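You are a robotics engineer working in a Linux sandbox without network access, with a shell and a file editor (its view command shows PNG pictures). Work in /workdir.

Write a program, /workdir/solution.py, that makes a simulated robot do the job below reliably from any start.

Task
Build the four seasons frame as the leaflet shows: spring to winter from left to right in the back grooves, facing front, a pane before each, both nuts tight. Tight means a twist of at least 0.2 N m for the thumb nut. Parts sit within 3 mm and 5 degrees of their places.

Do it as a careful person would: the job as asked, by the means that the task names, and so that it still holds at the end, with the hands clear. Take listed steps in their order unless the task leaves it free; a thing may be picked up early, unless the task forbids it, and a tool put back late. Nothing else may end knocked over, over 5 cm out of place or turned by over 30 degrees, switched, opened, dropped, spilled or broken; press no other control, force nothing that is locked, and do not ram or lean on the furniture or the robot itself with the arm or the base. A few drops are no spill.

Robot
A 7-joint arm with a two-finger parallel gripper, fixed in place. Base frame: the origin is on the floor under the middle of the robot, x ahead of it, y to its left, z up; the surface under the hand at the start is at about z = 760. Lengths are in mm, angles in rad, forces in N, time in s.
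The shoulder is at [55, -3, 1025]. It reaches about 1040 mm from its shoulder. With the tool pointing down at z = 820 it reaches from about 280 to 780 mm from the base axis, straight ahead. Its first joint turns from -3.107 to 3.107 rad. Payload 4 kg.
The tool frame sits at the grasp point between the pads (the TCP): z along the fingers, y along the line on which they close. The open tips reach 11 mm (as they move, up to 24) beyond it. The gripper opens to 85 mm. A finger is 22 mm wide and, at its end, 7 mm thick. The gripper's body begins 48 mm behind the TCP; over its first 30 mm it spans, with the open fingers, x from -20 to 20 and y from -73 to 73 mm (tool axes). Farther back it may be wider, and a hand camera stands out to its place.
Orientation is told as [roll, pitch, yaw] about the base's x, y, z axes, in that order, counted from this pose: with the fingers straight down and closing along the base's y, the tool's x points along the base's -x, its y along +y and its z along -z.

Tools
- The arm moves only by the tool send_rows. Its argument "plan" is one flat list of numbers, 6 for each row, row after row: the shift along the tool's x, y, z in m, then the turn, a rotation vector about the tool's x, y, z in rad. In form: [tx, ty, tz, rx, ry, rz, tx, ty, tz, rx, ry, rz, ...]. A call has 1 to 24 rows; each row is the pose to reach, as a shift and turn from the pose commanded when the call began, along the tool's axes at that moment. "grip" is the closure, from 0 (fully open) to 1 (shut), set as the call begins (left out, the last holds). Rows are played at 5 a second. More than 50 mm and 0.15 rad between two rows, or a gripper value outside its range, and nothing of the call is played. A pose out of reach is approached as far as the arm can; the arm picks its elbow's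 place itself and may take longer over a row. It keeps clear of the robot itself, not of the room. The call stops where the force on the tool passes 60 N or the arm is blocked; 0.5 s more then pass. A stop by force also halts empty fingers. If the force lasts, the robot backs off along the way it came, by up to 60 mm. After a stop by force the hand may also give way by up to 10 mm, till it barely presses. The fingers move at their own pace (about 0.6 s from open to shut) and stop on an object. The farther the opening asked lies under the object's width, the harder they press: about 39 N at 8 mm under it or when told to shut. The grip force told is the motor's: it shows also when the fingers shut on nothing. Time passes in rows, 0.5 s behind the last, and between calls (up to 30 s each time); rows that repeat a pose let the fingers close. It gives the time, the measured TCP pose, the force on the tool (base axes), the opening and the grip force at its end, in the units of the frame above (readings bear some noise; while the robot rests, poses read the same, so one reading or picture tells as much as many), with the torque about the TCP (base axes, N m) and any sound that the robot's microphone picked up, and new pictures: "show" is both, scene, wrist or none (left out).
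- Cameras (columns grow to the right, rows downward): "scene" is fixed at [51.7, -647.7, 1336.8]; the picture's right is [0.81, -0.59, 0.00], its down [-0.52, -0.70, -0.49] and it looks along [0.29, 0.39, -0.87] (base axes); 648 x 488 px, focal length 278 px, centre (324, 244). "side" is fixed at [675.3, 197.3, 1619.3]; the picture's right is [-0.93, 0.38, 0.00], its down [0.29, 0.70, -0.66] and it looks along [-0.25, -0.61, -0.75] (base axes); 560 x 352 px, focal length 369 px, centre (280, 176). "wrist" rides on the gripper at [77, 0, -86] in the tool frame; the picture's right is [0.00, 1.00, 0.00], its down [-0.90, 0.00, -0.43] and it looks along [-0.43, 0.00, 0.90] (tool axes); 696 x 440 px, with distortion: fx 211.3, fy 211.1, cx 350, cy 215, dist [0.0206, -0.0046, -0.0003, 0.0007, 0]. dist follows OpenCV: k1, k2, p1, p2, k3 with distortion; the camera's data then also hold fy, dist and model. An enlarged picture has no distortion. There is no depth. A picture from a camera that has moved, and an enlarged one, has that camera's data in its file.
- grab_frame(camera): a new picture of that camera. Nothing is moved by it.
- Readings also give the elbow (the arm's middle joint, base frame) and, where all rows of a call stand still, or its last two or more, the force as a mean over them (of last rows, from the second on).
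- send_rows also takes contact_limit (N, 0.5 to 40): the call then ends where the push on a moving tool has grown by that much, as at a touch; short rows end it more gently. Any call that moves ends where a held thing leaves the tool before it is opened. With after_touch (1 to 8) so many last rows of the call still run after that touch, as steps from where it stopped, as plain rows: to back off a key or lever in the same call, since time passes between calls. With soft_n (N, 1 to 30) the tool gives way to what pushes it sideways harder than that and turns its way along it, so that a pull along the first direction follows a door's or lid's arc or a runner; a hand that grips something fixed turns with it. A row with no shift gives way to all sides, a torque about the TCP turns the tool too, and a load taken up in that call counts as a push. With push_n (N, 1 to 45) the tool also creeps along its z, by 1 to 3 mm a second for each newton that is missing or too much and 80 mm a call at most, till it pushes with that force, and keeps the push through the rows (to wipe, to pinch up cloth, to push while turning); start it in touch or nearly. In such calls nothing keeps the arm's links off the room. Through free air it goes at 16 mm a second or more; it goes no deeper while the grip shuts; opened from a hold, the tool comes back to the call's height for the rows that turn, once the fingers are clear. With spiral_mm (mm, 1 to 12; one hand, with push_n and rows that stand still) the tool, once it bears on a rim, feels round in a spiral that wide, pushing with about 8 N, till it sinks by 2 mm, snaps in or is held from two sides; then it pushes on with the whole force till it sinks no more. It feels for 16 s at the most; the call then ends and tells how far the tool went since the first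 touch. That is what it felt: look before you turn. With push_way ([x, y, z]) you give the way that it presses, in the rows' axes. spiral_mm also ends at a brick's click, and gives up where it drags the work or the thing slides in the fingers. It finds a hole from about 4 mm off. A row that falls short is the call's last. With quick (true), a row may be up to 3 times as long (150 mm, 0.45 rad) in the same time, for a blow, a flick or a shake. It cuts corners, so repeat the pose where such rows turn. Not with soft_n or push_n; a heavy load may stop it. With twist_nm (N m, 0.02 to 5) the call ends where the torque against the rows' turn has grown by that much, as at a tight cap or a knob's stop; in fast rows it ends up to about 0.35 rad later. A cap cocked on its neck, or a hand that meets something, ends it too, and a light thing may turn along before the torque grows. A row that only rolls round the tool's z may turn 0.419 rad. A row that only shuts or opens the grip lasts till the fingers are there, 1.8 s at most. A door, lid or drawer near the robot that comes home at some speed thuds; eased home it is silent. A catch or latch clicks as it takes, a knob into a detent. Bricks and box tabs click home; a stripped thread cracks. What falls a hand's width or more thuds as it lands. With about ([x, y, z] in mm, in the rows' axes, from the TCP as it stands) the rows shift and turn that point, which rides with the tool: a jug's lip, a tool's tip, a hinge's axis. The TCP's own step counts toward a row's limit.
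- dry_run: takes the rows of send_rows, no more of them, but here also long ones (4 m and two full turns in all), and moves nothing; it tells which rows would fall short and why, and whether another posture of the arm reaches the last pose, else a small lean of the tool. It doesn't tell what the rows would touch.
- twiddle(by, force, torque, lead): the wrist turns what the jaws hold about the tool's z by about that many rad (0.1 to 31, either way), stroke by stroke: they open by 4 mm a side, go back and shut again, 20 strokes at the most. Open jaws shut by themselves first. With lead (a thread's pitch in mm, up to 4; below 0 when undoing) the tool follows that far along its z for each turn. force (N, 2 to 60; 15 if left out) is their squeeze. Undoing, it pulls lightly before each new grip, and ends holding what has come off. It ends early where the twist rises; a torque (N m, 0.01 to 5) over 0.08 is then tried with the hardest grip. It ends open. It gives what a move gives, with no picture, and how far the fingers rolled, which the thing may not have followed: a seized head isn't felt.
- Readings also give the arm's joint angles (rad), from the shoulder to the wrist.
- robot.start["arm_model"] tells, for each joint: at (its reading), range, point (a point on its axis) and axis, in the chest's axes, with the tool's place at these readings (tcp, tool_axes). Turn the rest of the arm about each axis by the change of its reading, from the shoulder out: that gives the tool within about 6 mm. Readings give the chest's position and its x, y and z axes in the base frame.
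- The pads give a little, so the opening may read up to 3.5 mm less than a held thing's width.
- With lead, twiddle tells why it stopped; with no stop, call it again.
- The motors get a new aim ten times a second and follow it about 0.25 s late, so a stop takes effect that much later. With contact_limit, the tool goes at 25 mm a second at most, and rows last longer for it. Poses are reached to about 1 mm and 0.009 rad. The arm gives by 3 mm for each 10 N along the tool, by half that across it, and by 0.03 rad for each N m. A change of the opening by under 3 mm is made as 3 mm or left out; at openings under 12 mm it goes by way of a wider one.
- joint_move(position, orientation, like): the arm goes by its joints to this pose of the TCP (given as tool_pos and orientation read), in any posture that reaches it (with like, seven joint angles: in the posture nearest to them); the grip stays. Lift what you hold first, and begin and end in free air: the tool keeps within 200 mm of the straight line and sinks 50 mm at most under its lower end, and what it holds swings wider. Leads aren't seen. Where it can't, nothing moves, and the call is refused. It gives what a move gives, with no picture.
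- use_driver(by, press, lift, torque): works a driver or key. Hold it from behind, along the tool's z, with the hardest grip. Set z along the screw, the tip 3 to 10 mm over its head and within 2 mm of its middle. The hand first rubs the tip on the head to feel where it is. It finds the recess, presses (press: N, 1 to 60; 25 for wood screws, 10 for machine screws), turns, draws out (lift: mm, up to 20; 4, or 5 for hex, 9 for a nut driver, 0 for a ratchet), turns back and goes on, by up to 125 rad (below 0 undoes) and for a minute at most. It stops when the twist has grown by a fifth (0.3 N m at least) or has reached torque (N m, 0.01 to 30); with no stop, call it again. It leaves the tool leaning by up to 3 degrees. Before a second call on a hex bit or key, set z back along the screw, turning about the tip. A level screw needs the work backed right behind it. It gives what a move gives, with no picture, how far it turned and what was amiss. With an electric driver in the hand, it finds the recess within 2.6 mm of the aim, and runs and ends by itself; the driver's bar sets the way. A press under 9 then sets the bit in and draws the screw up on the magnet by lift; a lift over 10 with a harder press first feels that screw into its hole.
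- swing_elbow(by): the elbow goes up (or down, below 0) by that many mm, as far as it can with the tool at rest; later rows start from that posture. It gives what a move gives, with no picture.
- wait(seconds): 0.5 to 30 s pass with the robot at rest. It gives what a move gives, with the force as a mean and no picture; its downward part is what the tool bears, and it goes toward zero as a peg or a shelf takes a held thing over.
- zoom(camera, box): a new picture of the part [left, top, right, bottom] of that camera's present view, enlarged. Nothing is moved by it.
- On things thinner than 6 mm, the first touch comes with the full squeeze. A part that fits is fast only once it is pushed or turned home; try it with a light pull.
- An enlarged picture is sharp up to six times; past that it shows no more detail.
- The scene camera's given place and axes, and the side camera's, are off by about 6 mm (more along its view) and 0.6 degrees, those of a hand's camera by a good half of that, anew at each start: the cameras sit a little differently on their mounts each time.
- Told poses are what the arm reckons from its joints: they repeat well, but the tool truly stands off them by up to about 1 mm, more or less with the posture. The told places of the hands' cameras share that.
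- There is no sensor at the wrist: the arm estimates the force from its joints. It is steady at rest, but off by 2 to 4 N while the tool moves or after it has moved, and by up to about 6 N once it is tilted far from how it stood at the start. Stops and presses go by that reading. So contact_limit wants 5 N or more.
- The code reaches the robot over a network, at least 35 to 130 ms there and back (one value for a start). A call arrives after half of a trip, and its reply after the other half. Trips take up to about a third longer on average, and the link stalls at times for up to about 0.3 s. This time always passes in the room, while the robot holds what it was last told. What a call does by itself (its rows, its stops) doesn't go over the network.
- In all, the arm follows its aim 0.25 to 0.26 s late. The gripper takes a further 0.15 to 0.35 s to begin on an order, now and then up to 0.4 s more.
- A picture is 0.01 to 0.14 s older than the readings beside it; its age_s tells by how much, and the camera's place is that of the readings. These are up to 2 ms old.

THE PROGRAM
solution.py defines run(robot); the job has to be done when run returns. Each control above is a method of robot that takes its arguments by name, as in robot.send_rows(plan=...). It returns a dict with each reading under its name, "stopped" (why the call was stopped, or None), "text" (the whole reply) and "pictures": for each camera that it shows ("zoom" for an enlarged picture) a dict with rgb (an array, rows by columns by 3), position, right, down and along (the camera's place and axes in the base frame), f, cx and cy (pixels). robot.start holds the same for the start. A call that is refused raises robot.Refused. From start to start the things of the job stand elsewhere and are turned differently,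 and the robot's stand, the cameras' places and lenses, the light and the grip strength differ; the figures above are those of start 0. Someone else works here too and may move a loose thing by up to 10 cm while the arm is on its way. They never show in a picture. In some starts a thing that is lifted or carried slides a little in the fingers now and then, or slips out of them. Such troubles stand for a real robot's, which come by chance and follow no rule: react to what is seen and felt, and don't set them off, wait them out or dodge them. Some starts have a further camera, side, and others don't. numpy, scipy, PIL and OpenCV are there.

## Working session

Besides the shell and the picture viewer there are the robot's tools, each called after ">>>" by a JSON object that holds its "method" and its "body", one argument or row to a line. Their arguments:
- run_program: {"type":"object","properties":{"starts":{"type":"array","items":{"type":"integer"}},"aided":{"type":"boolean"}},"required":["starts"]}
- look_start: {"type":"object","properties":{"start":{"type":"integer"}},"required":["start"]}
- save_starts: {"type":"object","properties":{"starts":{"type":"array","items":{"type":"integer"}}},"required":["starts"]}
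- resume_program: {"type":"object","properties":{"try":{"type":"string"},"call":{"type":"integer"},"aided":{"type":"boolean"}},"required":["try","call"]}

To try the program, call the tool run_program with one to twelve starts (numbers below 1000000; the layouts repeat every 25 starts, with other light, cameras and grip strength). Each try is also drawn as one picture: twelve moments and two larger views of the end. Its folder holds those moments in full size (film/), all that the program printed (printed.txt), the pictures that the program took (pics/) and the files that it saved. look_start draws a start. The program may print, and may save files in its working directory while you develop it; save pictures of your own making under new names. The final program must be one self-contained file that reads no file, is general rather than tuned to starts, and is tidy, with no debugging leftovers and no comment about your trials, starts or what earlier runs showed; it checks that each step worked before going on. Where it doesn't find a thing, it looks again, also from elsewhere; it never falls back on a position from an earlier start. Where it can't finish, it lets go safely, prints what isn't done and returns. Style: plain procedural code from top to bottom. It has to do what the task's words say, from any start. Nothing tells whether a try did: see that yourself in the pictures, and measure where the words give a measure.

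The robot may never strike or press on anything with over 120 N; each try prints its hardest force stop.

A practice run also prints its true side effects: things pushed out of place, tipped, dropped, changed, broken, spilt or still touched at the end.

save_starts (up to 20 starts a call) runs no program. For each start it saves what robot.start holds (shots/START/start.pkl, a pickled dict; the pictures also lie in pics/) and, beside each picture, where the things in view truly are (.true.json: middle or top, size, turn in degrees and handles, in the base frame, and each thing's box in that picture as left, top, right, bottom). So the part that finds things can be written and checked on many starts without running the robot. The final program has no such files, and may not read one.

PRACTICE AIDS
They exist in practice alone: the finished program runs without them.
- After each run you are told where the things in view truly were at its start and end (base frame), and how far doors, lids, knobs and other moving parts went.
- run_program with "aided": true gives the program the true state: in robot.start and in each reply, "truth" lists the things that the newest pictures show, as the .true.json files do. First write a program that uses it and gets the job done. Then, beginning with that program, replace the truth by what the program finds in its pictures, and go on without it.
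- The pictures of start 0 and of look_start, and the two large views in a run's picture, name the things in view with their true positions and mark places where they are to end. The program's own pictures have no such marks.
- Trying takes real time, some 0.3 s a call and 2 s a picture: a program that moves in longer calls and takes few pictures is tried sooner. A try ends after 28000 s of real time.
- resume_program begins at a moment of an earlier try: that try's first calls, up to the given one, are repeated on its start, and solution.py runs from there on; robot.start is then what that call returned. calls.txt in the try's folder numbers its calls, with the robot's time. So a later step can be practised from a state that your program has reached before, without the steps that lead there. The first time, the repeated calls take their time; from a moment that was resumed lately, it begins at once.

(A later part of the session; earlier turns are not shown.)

>>> {"method": "run_program", "body": {
  "starts": [1036,1037,1038,1039,1040,1041,1042,1043,1044,1045,1046,1047]
}}

```text
start 1036: the program ran to its end; ended at 1150 s after 495 calls; force stops 0; side effects: none; picture: runs/047_start1036/film.png
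truly, at the start (base frame, mm): frame post middle [331.0, -562.0, 821.0], turned -125.0 degrees; frame post middle [387.0, -601.0, 821.0], turned -125.0 degrees; frame post middle [443.0, -640.0, 821.0], turned -125.0 degrees; spring picture middle [696.0, -270.0, 811.0], turned -131.0 degrees; clear pane middle [658.0, -111.0, 811.0], turned -131.0 degrees; summer picture middle [595.0, -184.0, 811.0], turned -131.0 degrees; clear pane middle [708.0, -154.0, 811.0], turned -131.0 degrees; autumn picture middle [746.0, -313.0, 811.0], turned -131.0 degrees; clear pane middle [758.0, -197.0, 811.0], turned -131.0 degrees; winter picture middle [645.0, -227.0, 811.0], turned -131.0 degrees; clear pane middle [808.0, -240.0, 811.0], turned -131.0 degrees; top rail middle [293.0, -669.0, 781.0], turned -35.0 degrees; thumb nut middle [286.0, -515.0, 774.0], turned 58.0 degrees; thumb nut middle [243.0, -573.0, 774.0], turned -29.0 degrees
truly, at the end (base frame, mm): frame post middle [551.0, -355.0, 817.0], turned -135.0 degrees; frame post middle [506.0, -400.0, 817.0], turned -136.0 degrees; frame post middle [461.0, -444.0, 817.0], turned -134.0 degrees; spring picture middle [577.0, -337.0, 823.0], turned -134.0 degrees; clear pane middle [434.0, -464.0, 823.0], turned -135.0 degrees; summer picture middle [532.0, -381.0, 823.0], turned -135.0 degrees; clear pane middle [480.0, -418.0, 823.0], turned -136.0 degrees; autumn picture middle [487.0, -426.0, 823.0], turned -136.0 degrees; clear pane middle [526.0, -375.0, 823.0], turned -135.0 degrees; winter picture middle [441.0, -471.0, 823.0], turned -135.0 degrees; clear pane middle [570.0, -329.0, 823.0], turned -135.0 degrees; top rail middle [507.0, -399.0, 873.0], turned -135.0 degrees; thumb nut middle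 [597.0, -309.0, 884.0], turned 3.0 degrees; thumb nut middle [415.0, -491.0, 884.0], turned -117.0 degrees; frame base middle [506.0, -400.0, 824.0], turned -135.0 degrees
Setback: a picture slipped out of the fingers
The frame is built and both nuts are tight.

start 1037: the program ran to its end; ended at 1363 s after 525 calls; force stops 0; side effects: none; picture: runs/047_start1037/film.png
truly, at the start (base frame, mm): frame post middle [255.0, -630.0, 821.0], turned -139.0 degrees; frame post middle [300.0, -681.0, 821.0], turned -139.0 degrees; frame post middle [345.0, -732.0, 821.0], turned -139.0 degrees; spring picture middle [602.0, -319.0, 811.0], turned -141.0 degrees; clear pane middle [593.0, -156.0, 811.0], turned -141.0 degrees; summer picture middle [519.0, -217.0, 811.0], turned -141.0 degrees; clear pane middle [635.0, -207.0, 811.0], turned -141.0 degrees; autumn picture middle [644.0, -370.0, 811.0], turned -141.0 degrees; clear pane middle [677.0, -258.0, 811.0], turned -141.0 degrees; winter picture middle [560.0, -268.0, 811.0], turned -141.0 degrees; clear pane middle [718.0, -310.0, 811.0], turned -141.0 degrees; top rail middle [192.0, -726.0, 781.0], turned -49.0 degrees; thumb nut middle [250.0, -529.0, 766.0], turned 140.0 degrees; thumb nut middle [210.0, -606.0, 774.0], turned 28.0 degrees; picture board middle [619.0, -264.0, 772.0], turned -141.0 degrees
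truly, at the end (base frame, mm): frame post middle [480.0, -425.0, 817.0], turned -135.0 degrees; frame post middle [435.0, -470.0, 817.0], turned -136.0 degrees; frame post middle [390.0, -514.0, 817.0], turned -135.0 degrees; spring picture middle [507.0, -406.0, 823.0], turned -135.0 degrees; clear pane middle [364.0, -534.0, 823.0], turned -135.0 degrees; summer picture middle [462.0, -451.0, 823.0], turned -135.0 degrees; clear pane middle [409.0, -488.0, 823.0], turned -135.0 degrees; autumn picture middle [416.0, -495.0, 823.0], turned -135.0 degrees; clear pane middle [455.0, -444.0, 823.0], turned -135.0 degrees; winter picture middle [371.0, -541.0, 823.0], turned -135.0 degrees; clear pane middle [499.0, -399.0, 823.0], turned -135.0 degrees; top rail middle [436.0, -469.0, 873.0], turned -135.0 degrees; thumb nut middle [526.0, -379.0, 884.0], turned 130.0 degrees; thumb nut middle [344.0, -561.0, 884.0], turned -38.0 degrees; frame base middle [435.0, -470.0, 824.0], turned -135.0 degrees
Setback: a pane slipped out of the fingers
Setback: the fingers did not get round a pane
Setback: a rail slipped out of the fingers
The frame is built and both nuts are tight.

start 1038: the program ran to its end; ended at 1125 s after 411 calls; force stops 0; side effects: none; picture: runs/047_start1038/film.png
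truly, at the start (base frame, mm): frame post middle [255.0, -639.0, 821.0], turned -127.0 degrees; frame post middle [310.0, -680.0, 821.0], turned -127.0 degrees; frame post middle [364.0, -721.0, 821.0], turned -127.0 degrees; spring picture middle [611.0, -327.0, 811.0], turned -137.0 degrees; clear pane middle [592.0, -165.0, 811.0], turned -137.0 degrees; summer picture middle [521.0, -231.0, 811.0], turned -137.0 degrees; clear pane middle [637.0, -214.0, 811.0], turned -137.0 degrees; autumn picture middle [656.0, -376.0, 811.0], turned -137.0 degrees; clear pane middle [681.0, -262.0, 811.0], turned -137.0 degrees; winter picture middle [566.0, -279.0, 811.0], turned -137.0 degrees; clear pane middle [726.0, -310.0, 811.0], turned -137.0 degrees; top rail middle [213.0, -744.0, 781.0], turned -37.0 degrees; thumb nut middle [202.0, -580.0, 774.0], turned -127.0 degrees; thumb nut middle [183.0, -619.0, 774.0], turned 32.0 degrees; picture board middle [625.0, -271.0, 772.0], turned -137.0 degrees; water jug middle [926.0, -191.0, 865.0], turned 65.0 degrees
truly, at the end (base frame, mm): frame post middle [480.0, -425.0, 817.0], turned -136.0 degrees; frame post middle [435.0, -470.0, 817.0], turned -135.0 degrees; frame post middle [391.0, -515.0, 817.0], turned -135.0 degrees; spring picture middle [506.0, -407.0, 823.0], turned -134.0 degrees; clear pane middle [364.0, -535.0, 823.0], turned -135.0 degrees; summer picture middle [461.0, -452.0, 823.0], turned -135.0 degrees; clear pane middle [409.0, -489.0, 823.0], turned -135.0 degrees; autumn picture middle [416.0, -496.0, 823.0], turned -135.0 degrees; clear pane middle [454.0, -444.0, 823.0], turned -135.0 degrees; winter picture middle [371.0, -542.0, 823.0], turned -135.0 degrees; clear pane middle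 [498.0, -400.0, 823.0], turned -135.0 degrees; top rail middle [436.0, -471.0, 873.0], turned -135.0 degrees; thumb nut middle [526.0, -379.0, 884.0], turned 104.0 degrees; thumb nut middle [344.0, -562.0, 884.0], turned -42.0 degrees; frame base middle [435.0, -471.0, 824.0], turned -135.0 degrees
The frame is built and both nuts are tight.

start 1039: the program ran to its end; ended at 1215 s after 420 calls; force stops 0; side effects: none; picture: runs/047_start1039/film.png
truly, at the start (base frame, mm): frame post middle [144.0, -636.0, 821.0], turned -121.0 degrees; frame post middle [202.0, -671.0, 821.0], turned -121.0 degrees; frame post middle [261.0, -706.0, 821.0], turned -121.0 degrees; spring picture middle [524.0, -322.0, 811.0], turned -137.0 degrees; clear pane middle [504.0, -160.0, 811.0], turned -137.0 degrees; summer picture middle [434.0, -225.0, 811.0], turned -137.0 degrees; clear pane middle [549.0, -208.0, 811.0], turned -137.0 degrees; autumn picture middle [569.0, -370.0, 811.0], turned -137.0 degrees; clear pane middle [594.0, -256.0, 811.0], turned -137.0 degrees; winter picture middle [479.0, -273.0, 811.0], turned -137.0 degrees; clear pane middle [639.0, -304.0, 811.0], turned -137.0 degrees; top rail middle [113.0, -746.0, 781.0], turned -31.0 degrees; thumb nut middle [85.0, -583.0, 774.0], turned -121.0 degrees; thumb nut middle [53.0, -636.0, 774.0], turned -121.0 degrees
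truly, at the end (base frame, mm): frame post middle [408.0, -425.0, 817.0], turned -135.0 degrees; frame post middle [364.0, -470.0, 817.0], turned -135.0 degrees; frame post middle [318.0, -515.0, 817.0], turned -135.0 degrees; spring picture middle [435.0, -406.0, 823.0], turned -135.0 degrees; clear pane middle [292.0, -534.0, 823.0], turned -135.0 degrees; summer picture middle [390.0, -451.0, 823.0], turned -135.0 degrees; clear pane middle [338.0, -489.0, 823.0], turned -135.0 degrees; autumn picture middle [345.0, -495.0, 823.0], turned -135.0 degrees; clear pane middle [382.0, -444.0, 823.0], turned -135.0 degrees; winter picture middle [299.0, -541.0, 823.0], turned -135.0 degrees; clear pane middle [427.0, -399.0, 823.0], turned -135.0 degrees; top rail middle [363.0, -469.0, 873.0], turned -135.0 degrees; thumb nut middle [455.0, -379.0, 884.0], turned 170.0 degrees; thumb nut middle [272.0, -561.0, 884.0], turned 168.0 degrees; frame base middle [363.0, -470.0, 824.0], turned -135.0 degrees
The frame is built and both nuts are tight.

start 1040: the program ran to its end; ended at 1225 s after 418 calls; force stops 0; side effects: none; picture: runs/047_start1040/film.png
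truly, at the start (base frame, mm): frame post middle [247.0, -553.0, 821.0], turned -140.0 degrees; frame post middle [291.0, -605.0, 821.0], turned -140.0 degrees; frame post middle [334.0, -658.0, 821.0], turned -140.0 degrees; spring picture middle [617.0, -264.0, 811.0], turned -137.0 degrees; clear pane middle [599.0, -102.0, 811.0], turned -137.0 degrees; summer picture middle [528.0, -166.0, 811.0], turned -137.0 degrees; clear pane middle [643.0, -150.0, 811.0], turned -137.0 degrees; autumn picture middle [662.0, -312.0, 811.0], turned -137.0 degrees; clear pane middle [688.0, -199.0, 811.0], turned -137.0 degrees; winter picture middle [573.0, -215.0, 811.0], turned -137.0 degrees; clear pane middle [733.0, -247.0, 811.0], turned -137.0 degrees; top rail middle [182.0, -646.0, 781.0], turned -50.0 degrees; thumb nut middle [219.0, -461.0, 774.0], turned 67.0 degrees; thumb nut middle [161.0, -523.0, 774.0], turned -140.0 degrees; frame base middle [435.0, -400.0, 824.0], turned -135.0 degrees; frame post board middle [224.0, -611.0, 772.0], turned -140.0 degrees
truly, at the end (base frame, mm): frame post middle [479.0, -355.0, 817.0], turned -135.0 degrees; frame post middle [434.0, -399.0, 817.0], turned -135.0 degrees; frame post middle [390.0, -444.0, 817.0], turned -134.0 degrees; spring picture middle [505.0, -335.0, 823.0], turned -135.0 degrees; clear pane middle [364.0, -463.0, 823.0], turned -135.0 degrees; summer picture middle [460.0, -381.0, 823.0], turned -135.0 degrees; clear pane middle [409.0, -418.0, 823.0], turned -135.0 degrees; autumn picture middle [415.0, -425.0, 823.0], turned -135.0 degrees; clear pane middle [453.0, -374.0, 823.0], turned -135.0 degrees; winter picture middle [370.0, -471.0, 823.0], turned -135.0 degrees; clear pane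 middle [498.0, -329.0, 823.0], turned -135.0 degrees; top rail middle [434.0, -401.0, 873.0], turned -135.0 degrees; thumb nut middle [525.0, -308.0, 884.0], turned -19.0 degrees; thumb nut middle [343.0, -491.0, 884.0], turned 128.0 degrees; frame base middle [434.0, -399.0, 824.0], turned -135.0 degrees
The frame is built and both nuts are tight.

start 1041: the program ran to its end; ended at 1128 s after 433 calls; force stops 0; side effects: none; picture: runs/047_start1041/film.png
truly, at the start (base frame, mm): frame post middle [260.0, -542.0, 821.0], turned -136.0 degrees; frame post middle [307.0, -590.0, 821.0], turned -136.0 degrees; frame post middle [355.0, -639.0, 821.0], turned -136.0 degrees; spring picture middle [619.0, -253.0, 811.0], turned -134.0 degrees; clear pane middle [591.0, -92.0, 811.0], turned -134.0 degrees; summer picture middle [524.0, -161.0, 811.0], turned -134.0 degrees; clear pane middle [639.0, -138.0, 811.0], turned -134.0 degrees; autumn picture middle [667.0, -299.0, 811.0], turned -134.0 degrees; clear pane middle [686.0, -184.0, 811.0], turned -134.0 degrees; winter picture middle [572.0, -207.0, 811.0], turned -134.0 degrees; clear pane middle [733.0, -230.0, 811.0], turned -134.0 degrees; top rail middle [202.0, -640.0, 781.0], turned -46.0 degrees; thumb nut middle [223.0, -493.0, 774.0], turned -99.0 degrees; thumb nut middle [171.0, -519.0, 774.0], turned -136.0 degrees; frame base middle [435.0, -400.0, 824.0], turned -135.0 degrees; frame post board middle [241.0, -602.0, 772.0], turned -136.0 degrees
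truly, at the end (base frame, mm): frame post middle [480.0, -355.0, 817.0], turned -136.0 degrees; frame post middle [435.0, -400.0, 817.0], turned -136.0 degrees; frame post middle [390.0, -445.0, 817.0], turned -135.0 degrees; spring picture middle [506.0, -337.0, 823.0], turned -135.0 degrees; clear pane middle [364.0, -464.0, 823.0], turned -135.0 degrees; summer picture middle [462.0, -381.0, 823.0], turned -135.0 degrees; clear pane middle [410.0, -418.0, 823.0], turned -135.0 degrees; autumn picture middle [416.0, -427.0, 823.0], turned -135.0 degrees; clear pane middle [454.0, -375.0, 823.0], turned -136.0 degrees; winter picture middle [370.0, -471.0, 823.0], turned -135.0 degrees; clear pane middle [499.0, -329.0, 823.0], turned -136.0 degrees; top rail middle [436.0, -400.0, 873.0], turned -135.0 degrees; thumb nut middle [527.0, -309.0, 884.0], turned 170.0 degrees; thumb nut middle [344.0, -491.0, 884.0], turned 140.0 degrees; frame base middle [435.0, -400.0, 824.0], turned -135.0 degrees
The frame is built and both nuts are tight.

start 1042: the program ran to its end; ended at 1107 s after 401 calls; force stops 0; side effects: none; picture: runs/047_start1042/film.png
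truly, at the start (base frame, mm): frame post middle [243.0, -624.0, 821.0], turned -137.0 degrees; frame post middle [289.0, -674.0, 821.0], turned -137.0 degrees; frame post middle [335.0, -724.0, 821.0], turned -137.0 degrees; spring picture middle [620.0, -342.0, 811.0], turned -134.0 degrees; clear pane middle [593.0, -181.0, 811.0], turned -134.0 degrees; summer picture middle [525.0, -250.0, 811.0], turned -134.0 degrees; clear pane middle [640.0, -227.0, 811.0], turned -134.0 degrees; autumn picture middle [667.0, -388.0, 811.0], turned -134.0 degrees; clear pane middle [687.0, -273.0, 811.0], turned -134.0 degrees; winter picture middle [573.0, -296.0, 811.0], turned -134.0 degrees; clear pane middle [734.0, -320.0, 811.0], turned -134.0 degrees; top rail middle [182.0, -721.0, 781.0], turned -47.0 degrees; thumb nut middle [210.0, -566.0, 774.0], turned -160.0 degrees; thumb nut middle [155.0, -599.0, 774.0], turned -137.0 degrees; frame base middle [435.0, -470.0, 824.0], turned -135.0 degrees; frame post board middle [223.0, -683.0, 772.0], turned -137.0 degrees
truly, at the end (base frame, mm): frame post middle [480.0, -426.0, 817.0], turned -135.0 degrees; frame post middle [435.0, -471.0, 817.0], turned -135.0 degrees; frame post middle [390.0, -515.0, 817.0], turned -135.0 degrees; spring picture middle [507.0, -407.0, 823.0], turned -135.0 degrees; clear pane middle [364.0, -535.0, 823.0], turned -135.0 degrees; summer picture middle [461.0, -453.0, 823.0], turned -135.0 degrees; clear pane middle [409.0, -489.0, 823.0], turned -135.0 degrees; autumn picture middle [416.0, -497.0, 823.0], turned -135.0 degrees; clear pane middle [454.0, -446.0, 823.0], turned -135.0 degrees; winter picture middle [371.0, -542.0, 823.0], turned -135.0 degrees; clear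 pane middle [499.0, -401.0, 823.0], turned -135.0 degrees; top rail middle [435.0, -471.0, 873.0], turned -135.0 degrees; thumb nut middle [526.0, -380.0, 884.0], turned 119.0 degrees; thumb nut middle [344.0, -562.0, 884.0], turned 144.0 degrees; frame base middle [435.0, -471.0, 824.0], turned -135.0 degrees
The frame is built and both nuts are tight.

start 1043: the program ran to its end; ended at 1190 s after 420 calls; force stops 0; side effects: none; picture: runs/047_start1043/film.png
truly, at the start (base frame, mm): frame post middle [110.0, -594.0, 821.0], turned -133.0 degrees; frame post middle [160.0, -640.0, 821.0], turned -133.0 degrees; frame post middle [210.0, -686.0, 821.0], turned -133.0 degrees; spring picture middle [513.0, -312.0, 811.0], turned -135.0 degrees; clear pane middle [488.0, -151.0, 811.0], turned -135.0 degrees; summer picture middle [420.0, -218.0, 811.0], turned -135.0 degrees; clear pane middle [535.0, -197.0, 811.0], turned -135.0 degrees; autumn picture middle [560.0, -359.0, 811.0], turned -135.0 degrees; clear pane middle [581.0, -244.0, 811.0], turned -135.0 degrees; winter picture middle [467.0, -265.0, 811.0], turned -135.0 degrees; clear pane middle [628.0, -291.0, 811.0], turned -135.0 degrees; top rail middle [58.0, -695.0, 781.0], turned -43.0 degrees; thumb nut middle [68.0, -507.0, 774.0], turned -31.0 degrees; thumb nut middle [21.0, -575.0, 774.0], turned -133.0 degrees; frame base middle [329.0, -435.0, 824.0], turned -135.0 degrees; frame post board middle [95.0, -655.0, 772.0], turned -133.0 degrees
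truly, at the end (base frame, mm): frame post middle [373.0, -390.0, 817.0], turned -136.0 degrees; frame post middle [328.0, -435.0, 817.0], turned -135.0 degrees; frame post middle [284.0, -479.0, 817.0], turned -134.0 degrees; spring picture middle [400.0, -371.0, 823.0], turned -135.0 degrees; clear pane middle [258.0, -499.0, 823.0], turned -134.0 degrees; summer picture middle [354.0, -415.0, 823.0], turned -135.0 degrees; clear pane middle [302.0, -453.0, 823.0], turned -135.0 degrees; autumn picture middle [310.0, -461.0, 823.0], turned -135.0 degrees; clear pane middle [347.0, -409.0, 823.0], turned -135.0 degrees; winter picture middle [264.0, -506.0, 823.0], turned -135.0 degrees; clear pane middle [393.0, -364.0, 823.0], turned -135.0 degrees; top rail middle [328.0, -435.0, 873.0], turned -135.0 degrees; thumb nut middle [420.0, -344.0, 884.0], turned -123.0 degrees; thumb nut middle [237.0, -526.0, 884.0], turned 168.0 degrees; frame base middle [328.0, -435.0, 824.0], turned -135.0 degrees
The frame is built and both nuts are tight.

start 1044: the program ran to its end; ended at 1087 s after 410 calls; force stops 0; side effects: none; picture: runs/047_start1044/film.png
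truly, at the start (base frame, mm): frame post middle [315.0, -580.0, 821.0], turned -124.0 degrees; frame post middle [372.0, -618.0, 821.0], turned -124.0 degrees; frame post middle [428.0, -656.0, 821.0], turned -124.0 degrees; spring picture middle [670.0, -248.0, 811.0], turned -139.0 degrees; clear pane middle [655.0, -86.0, 811.0], turned -139.0 degrees; summer picture middle [583.0, -149.0, 811.0], turned -139.0 degrees; clear pane middle [698.0, -135.0, 811.0], turned -139.0 degrees; autumn picture middle [713.0, -298.0, 811.0], turned -139.0 degrees; clear pane middle [742.0, -185.0, 811.0], turned -139.0 degrees; winter picture middle [626.0, -199.0, 811.0], turned -139.0 degrees; clear pane middle [785.0, -235.0, 811.0], turned -139.0 degrees; top rail middle [279.0, -688.0, 781.0], turned -34.0 degrees; thumb nut middle [266.0, -429.0, 766.0], turned 68.0 degrees; thumb nut middle [224.0, -576.0, 774.0], turned -124.0 degrees; picture board middle [685.0, -193.0, 772.0], turned -139.0 degrees
truly, at the end (base frame, mm): frame post middle [551.0, -356.0, 817.0], turned -136.0 degrees; frame post middle [506.0, -401.0, 817.0], turned -135.0 degrees; frame post middle [461.0, -445.0, 817.0], turned -135.0 degrees; spring picture middle [578.0, -337.0, 823.0], turned -135.0 degrees; clear pane middle [435.0, -464.0, 823.0], turned -135.0 degrees; summer picture middle [532.0, -381.0, 823.0], turned -136.0 degrees; clear pane middle [481.0, -419.0, 823.0], turned -135.0 degrees; autumn picture middle [488.0, -426.0, 823.0], turned -135.0 degrees; clear pane middle [526.0, -375.0, 823.0], turned -136.0 degrees; winter picture middle [442.0, -471.0, 823.0], turned -136.0 degrees; clear pane middle [571.0, -330.0, 823.0], turned -135.0 degrees; top rail middle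 [507.0, -400.0, 873.0], turned -135.0 degrees; thumb nut middle [415.0, -491.0, 884.0], turned -22.0 degrees; thumb nut middle [598.0, -310.0, 884.0], turned 156.0 degrees; frame base middle [506.0, -400.0, 824.0], turned -135.0 degrees
The frame is built and both nuts are tight.

start 1045: the program ran to its end; ended at 1131 s after 415 calls; force stops 0; side effects: none; picture: runs/047_start1045/film.png
truly, at the start (base frame, mm): frame post middle [329.0, -461.0, 821.0], turned -131.0 degrees; frame post middle [380.0, -506.0, 821.0], turned -131.0 degrees; frame post middle [431.0, -551.0, 821.0], turned -131.0 degrees; spring picture middle [698.0, -205.0, 811.0], turned -135.0 degrees; clear pane middle [672.0, -44.0, 811.0], turned -135.0 degrees; summer picture middle [605.0, -112.0, 811.0], turned -135.0 degrees; clear pane middle [719.0, -91.0, 811.0], turned -135.0 degrees; autumn picture middle [745.0, -252.0, 811.0], turned -135.0 degrees; clear pane middle [766.0, -137.0, 811.0], turned -135.0 degrees; winter picture middle [651.0, -159.0, 811.0], turned -135.0 degrees; clear pane middle [813.0, -184.0, 811.0], turned -135.0 degrees; top rail middle [279.0, -564.0, 781.0], turned -41.0 degrees; thumb nut middle [268.0, -405.0, 774.0], turned -146.0 degrees; thumb nut middle [240.0, -445.0, 774.0], turned -131.0 degrees; picture board middle [709.0, -149.0, 772.0], turned -135.0 degrees; frame base middle [506.0, -329.0, 824.0], turned -135.0 degrees
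truly, at the end (base frame, mm): frame post middle [551.0, -285.0, 817.0], turned -135.0 degrees; frame post middle [506.0, -329.0, 817.0], turned -134.0 degrees; frame post middle [461.0, -374.0, 817.0], turned -135.0 degrees; spring picture middle [577.0, -265.0, 823.0], turned -136.0 degrees; clear pane middle [435.0, -393.0, 823.0], turned -135.0 degrees; summer picture middle [532.0, -310.0, 823.0], turned -135.0 degrees; clear pane middle [480.0, -349.0, 823.0], turned -135.0 degrees; autumn picture middle [487.0, -355.0, 823.0], turned -135.0 degrees; clear pane middle [525.0, -304.0, 823.0], turned -135.0 degrees; winter picture middle [442.0, -401.0, 823.0], turned -136.0 degrees; clear pane middle [570.0, -260.0, 823.0], turned -136.0 degrees; top rail middle [506.0, -329.0, 873.0], turned -135.0 degrees; thumb nut middle [597.0, -239.0, 884.0], turned 123.0 degrees; thumb nut middle [415.0, -420.0, 884.0], turned 141.0 degrees; frame base middle [506.0, -329.0, 824.0], turned -135.0 degrees
The frame is built and both nuts are tight.

start 1046: the program ran to its end; ended at 1230 s after 446 calls; force stops 0; side effects: none; picture: runs/047_start1046/film.png
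truly, at the start (base frame, mm): frame post middle [187.0, -619.0, 821.0], turned -132.0 degrees; frame post middle [238.0, -665.0, 821.0], turned -132.0 degrees; frame post middle [289.0, -710.0, 821.0], turned -132.0 degrees; spring picture middle [526.0, -317.0, 811.0], turned -136.0 degrees; clear pane middle [504.0, -155.0, 811.0], turned -136.0 degrees; summer picture middle [435.0, -222.0, 811.0], turned -136.0 degrees; clear pane middle [550.0, -203.0, 811.0], turned -136.0 degrees; autumn picture middle [572.0, -365.0, 811.0], turned -136.0 degrees; clear pane middle [595.0, -250.0, 811.0], turned -136.0 degrees; winter picture middle [481.0, -270.0, 811.0], turned -136.0 degrees; clear pane middle [641.0, -298.0, 811.0], turned -136.0 degrees; top rail middle [137.0, -721.0, 781.0], turned -42.0 degrees; thumb nut middle [139.0, -556.0, 774.0], turned -132.0 degrees; thumb nut middle [79.0, -604.0, 774.0], turned -46.0 degrees; picture board middle [539.0, -261.0, 772.0], turned -136.0 degrees; frame base middle [364.0, -470.0, 824.0], turned -135.0 degrees
truly, at the end (base frame, mm): frame post middle [409.0, -425.0, 817.0], turned -136.0 degrees; frame post middle [364.0, -471.0, 817.0], turned -135.0 degrees; frame post middle [319.0, -515.0, 817.0], turned -135.0 degrees; spring picture middle [435.0, -406.0, 823.0], turned -135.0 degrees; clear pane middle [293.0, -534.0, 823.0], turned -135.0 degrees; summer picture middle [390.0, -451.0, 823.0], turned -135.0 degrees; clear pane middle [339.0, -490.0, 823.0], turned -135.0 degrees; autumn picture middle [345.0, -496.0, 823.0], turned -135.0 degrees; clear pane middle [383.0, -444.0, 823.0], turned -135.0 degrees; winter picture middle [300.0, -541.0, 823.0], turned -135.0 degrees; clear pane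 middle [428.0, -399.0, 823.0], turned -135.0 degrees; top rail middle [364.0, -471.0, 873.0], turned -135.0 degrees; thumb nut middle [455.0, -379.0, 884.0], turned 160.0 degrees; thumb nut middle [273.0, -561.0, 884.0], turned -108.0 degrees; frame base middle [364.0, -470.0, 824.0], turned -135.0 degrees
The frame is built and both nuts are tight.

start 1047: the program ran to its end; ended at 1151 s after 416 calls; force stops 0; side effects: none; picture: runs/047_start1047/film.png
truly, at the start (base frame, mm): frame post middle [332.0, -469.0, 821.0], turned -132.0 degrees; frame post middle [383.0, -514.0, 821.0], turned -132.0 degrees; frame post middle [433.0, -560.0, 821.0], turned -132.0 degrees; spring picture middle [694.0, -209.0, 811.0], turned -137.0 degrees; clear pane middle [675.0, -47.0, 811.0], turned -137.0 degrees; summer picture middle [604.0, -112.0, 811.0], turned -137.0 degrees; clear pane middle [720.0, -95.0, 811.0], turned -137.0 degrees; autumn picture middle [739.0, -257.0, 811.0], turned -137.0 degrees; clear pane middle [764.0, -143.0, 811.0], turned -137.0 degrees; winter picture middle [649.0, -160.0, 811.0], turned -137.0 degrees; clear pane middle [809.0, -192.0, 811.0], turned -137.0 degrees; top rail middle [281.0, -572.0, 781.0], turned -42.0 degrees; thumb nut middle [283.0, -406.0, 774.0], turned -132.0 degrees; thumb nut middle [242.0, -453.0, 774.0], turned -132.0 degrees; frame base middle [506.0, -329.0, 824.0], turned -135.0 degrees; picture board middle [707.0, -153.0, 772.0], turned -137.0 degrees
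truly, at the end (base frame, mm): frame post middle [551.0, -284.0, 817.0], turned -136.0 degrees; frame post middle [506.0, -329.0, 817.0], turned -135.0 degrees; frame post middle [461.0, -374.0, 817.0], turned -134.0 degrees; spring picture middle [577.0, -265.0, 823.0], turned -135.0 degrees; clear pane middle [436.0, -393.0, 823.0], turned -135.0 degrees; summer picture middle [532.0, -310.0, 823.0], turned -135.0 degrees; clear pane middle [480.0, -347.0, 823.0], turned -135.0 degrees; autumn picture middle [487.0, -354.0, 823.0], turned -135.0 degrees; clear pane middle [525.0, -303.0, 823.0], turned -135.0 degrees; winter picture middle [442.0, -400.0, 823.0], turned -136.0 degrees; clear pane middle [570.0, -258.0, 823.0], turned -135.0 degrees; top rail middle [506.0, -328.0, 873.0], turned -135.0 degrees; thumb nut middle [597.0, -238.0, 884.0], turned 137.0 degrees; thumb nut middle [415.0, -420.0, 884.0], turned 141.0 degrees; frame base middle [506.0, -329.0, 824.0], turned -135.0 degrees
The frame is built and both nuts are tight.
```

View /workdir/runs/047_start1037/film.png

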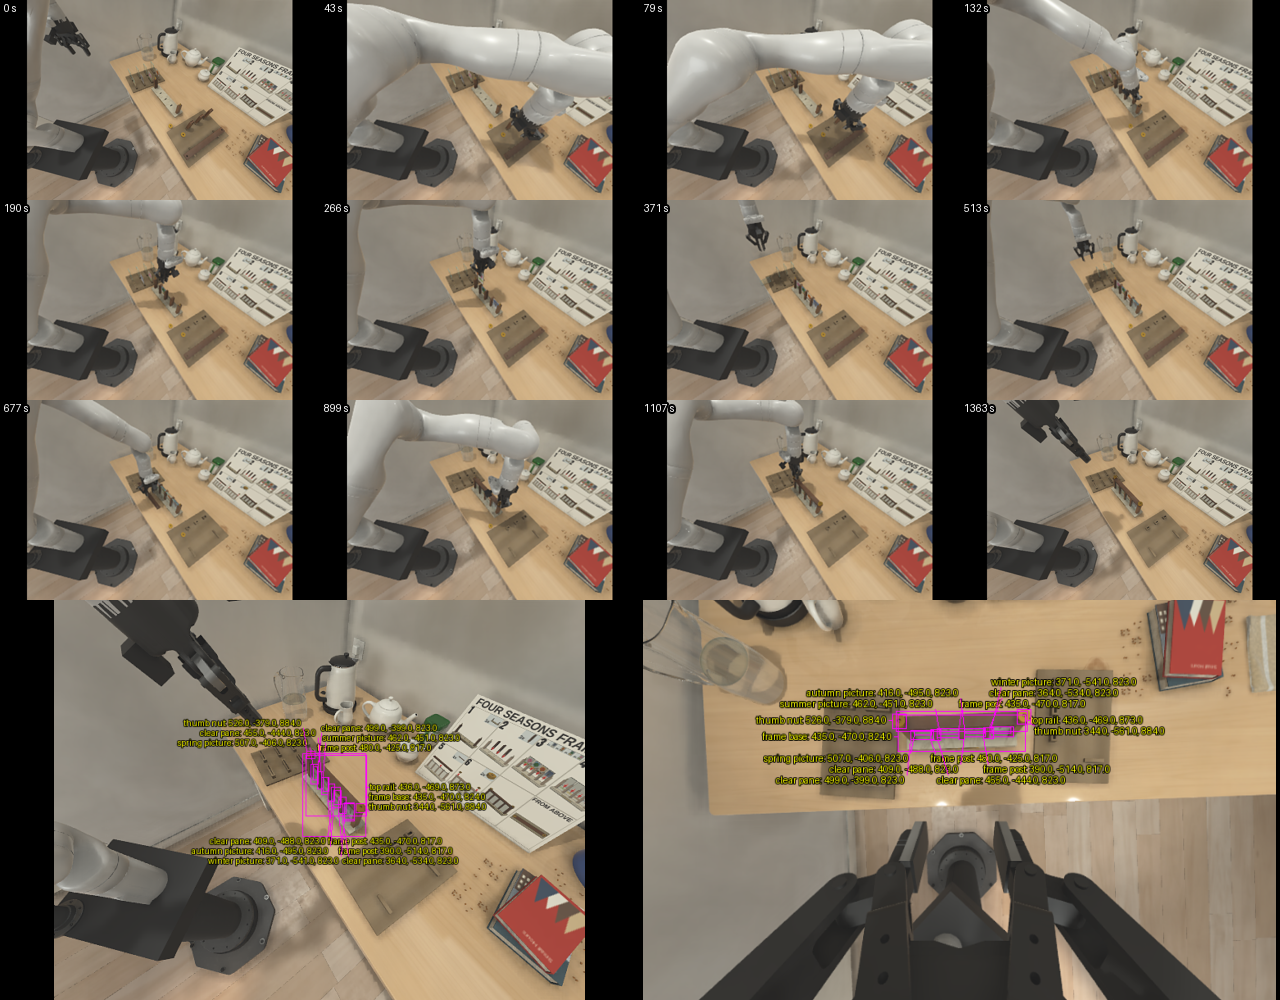

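```bash
cd /workdir; cmp solution.py final_047.py && cmp solution.py runs/047_start1047/solution.py && echo same; grep -nE "truth|open\(|pickle|debug|trace\(|imwrite|imread" solution.py; grep -n "^import\|^from" solution.py; grep -n "#" solution.py | cut -c1-130
```

```text
same
5:from itertools import permutations, product
7:import cv2
8:import numpy as np
9:from numpy.linalg import inv
10:from scipy.ndimage import gaussian_filter1d, grey_dilation
11:from scipy.optimize import least_squares, linear_sum_assignment
12:from scipy.spatial.distance import cdist
13:from scipy.spatial.transform import Rotation
15:# The kit's measures. Heights on the frame count from the top face of its base.
35:# Where the fingertips usually grip each part, and its width there.
41:# The colour of each picture's tree, as a share of its white border's.
45:# The robot.
61:# ---------------------------------------------------------------- geometry
113:# ---------------------------------------------------------------- part models
114:# A model holds the edges that show in pictures and the boxes that hide things.
327:# ---------------------------------------------------------------- fitting models to pictures
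476:# ---------------------------------------------------------------- searching pictures for a part in any pose
588:# ---------------------------------------------------------------- moving and looking
589:# "job" is one dict that holds the robot, its latest readings and all that has been found.
820:# ---------------------------------------------------------------- finding the things
1269:# ---------------------------------------------------------------- gripping, carrying and setting down
1689:# ---------------------------------------------------------------- fitting the parts into the frame
1836:# ---------------------------------------------------------------- the thumb nuts
1957:# ---------------------------------------------------------------- the whole job
```

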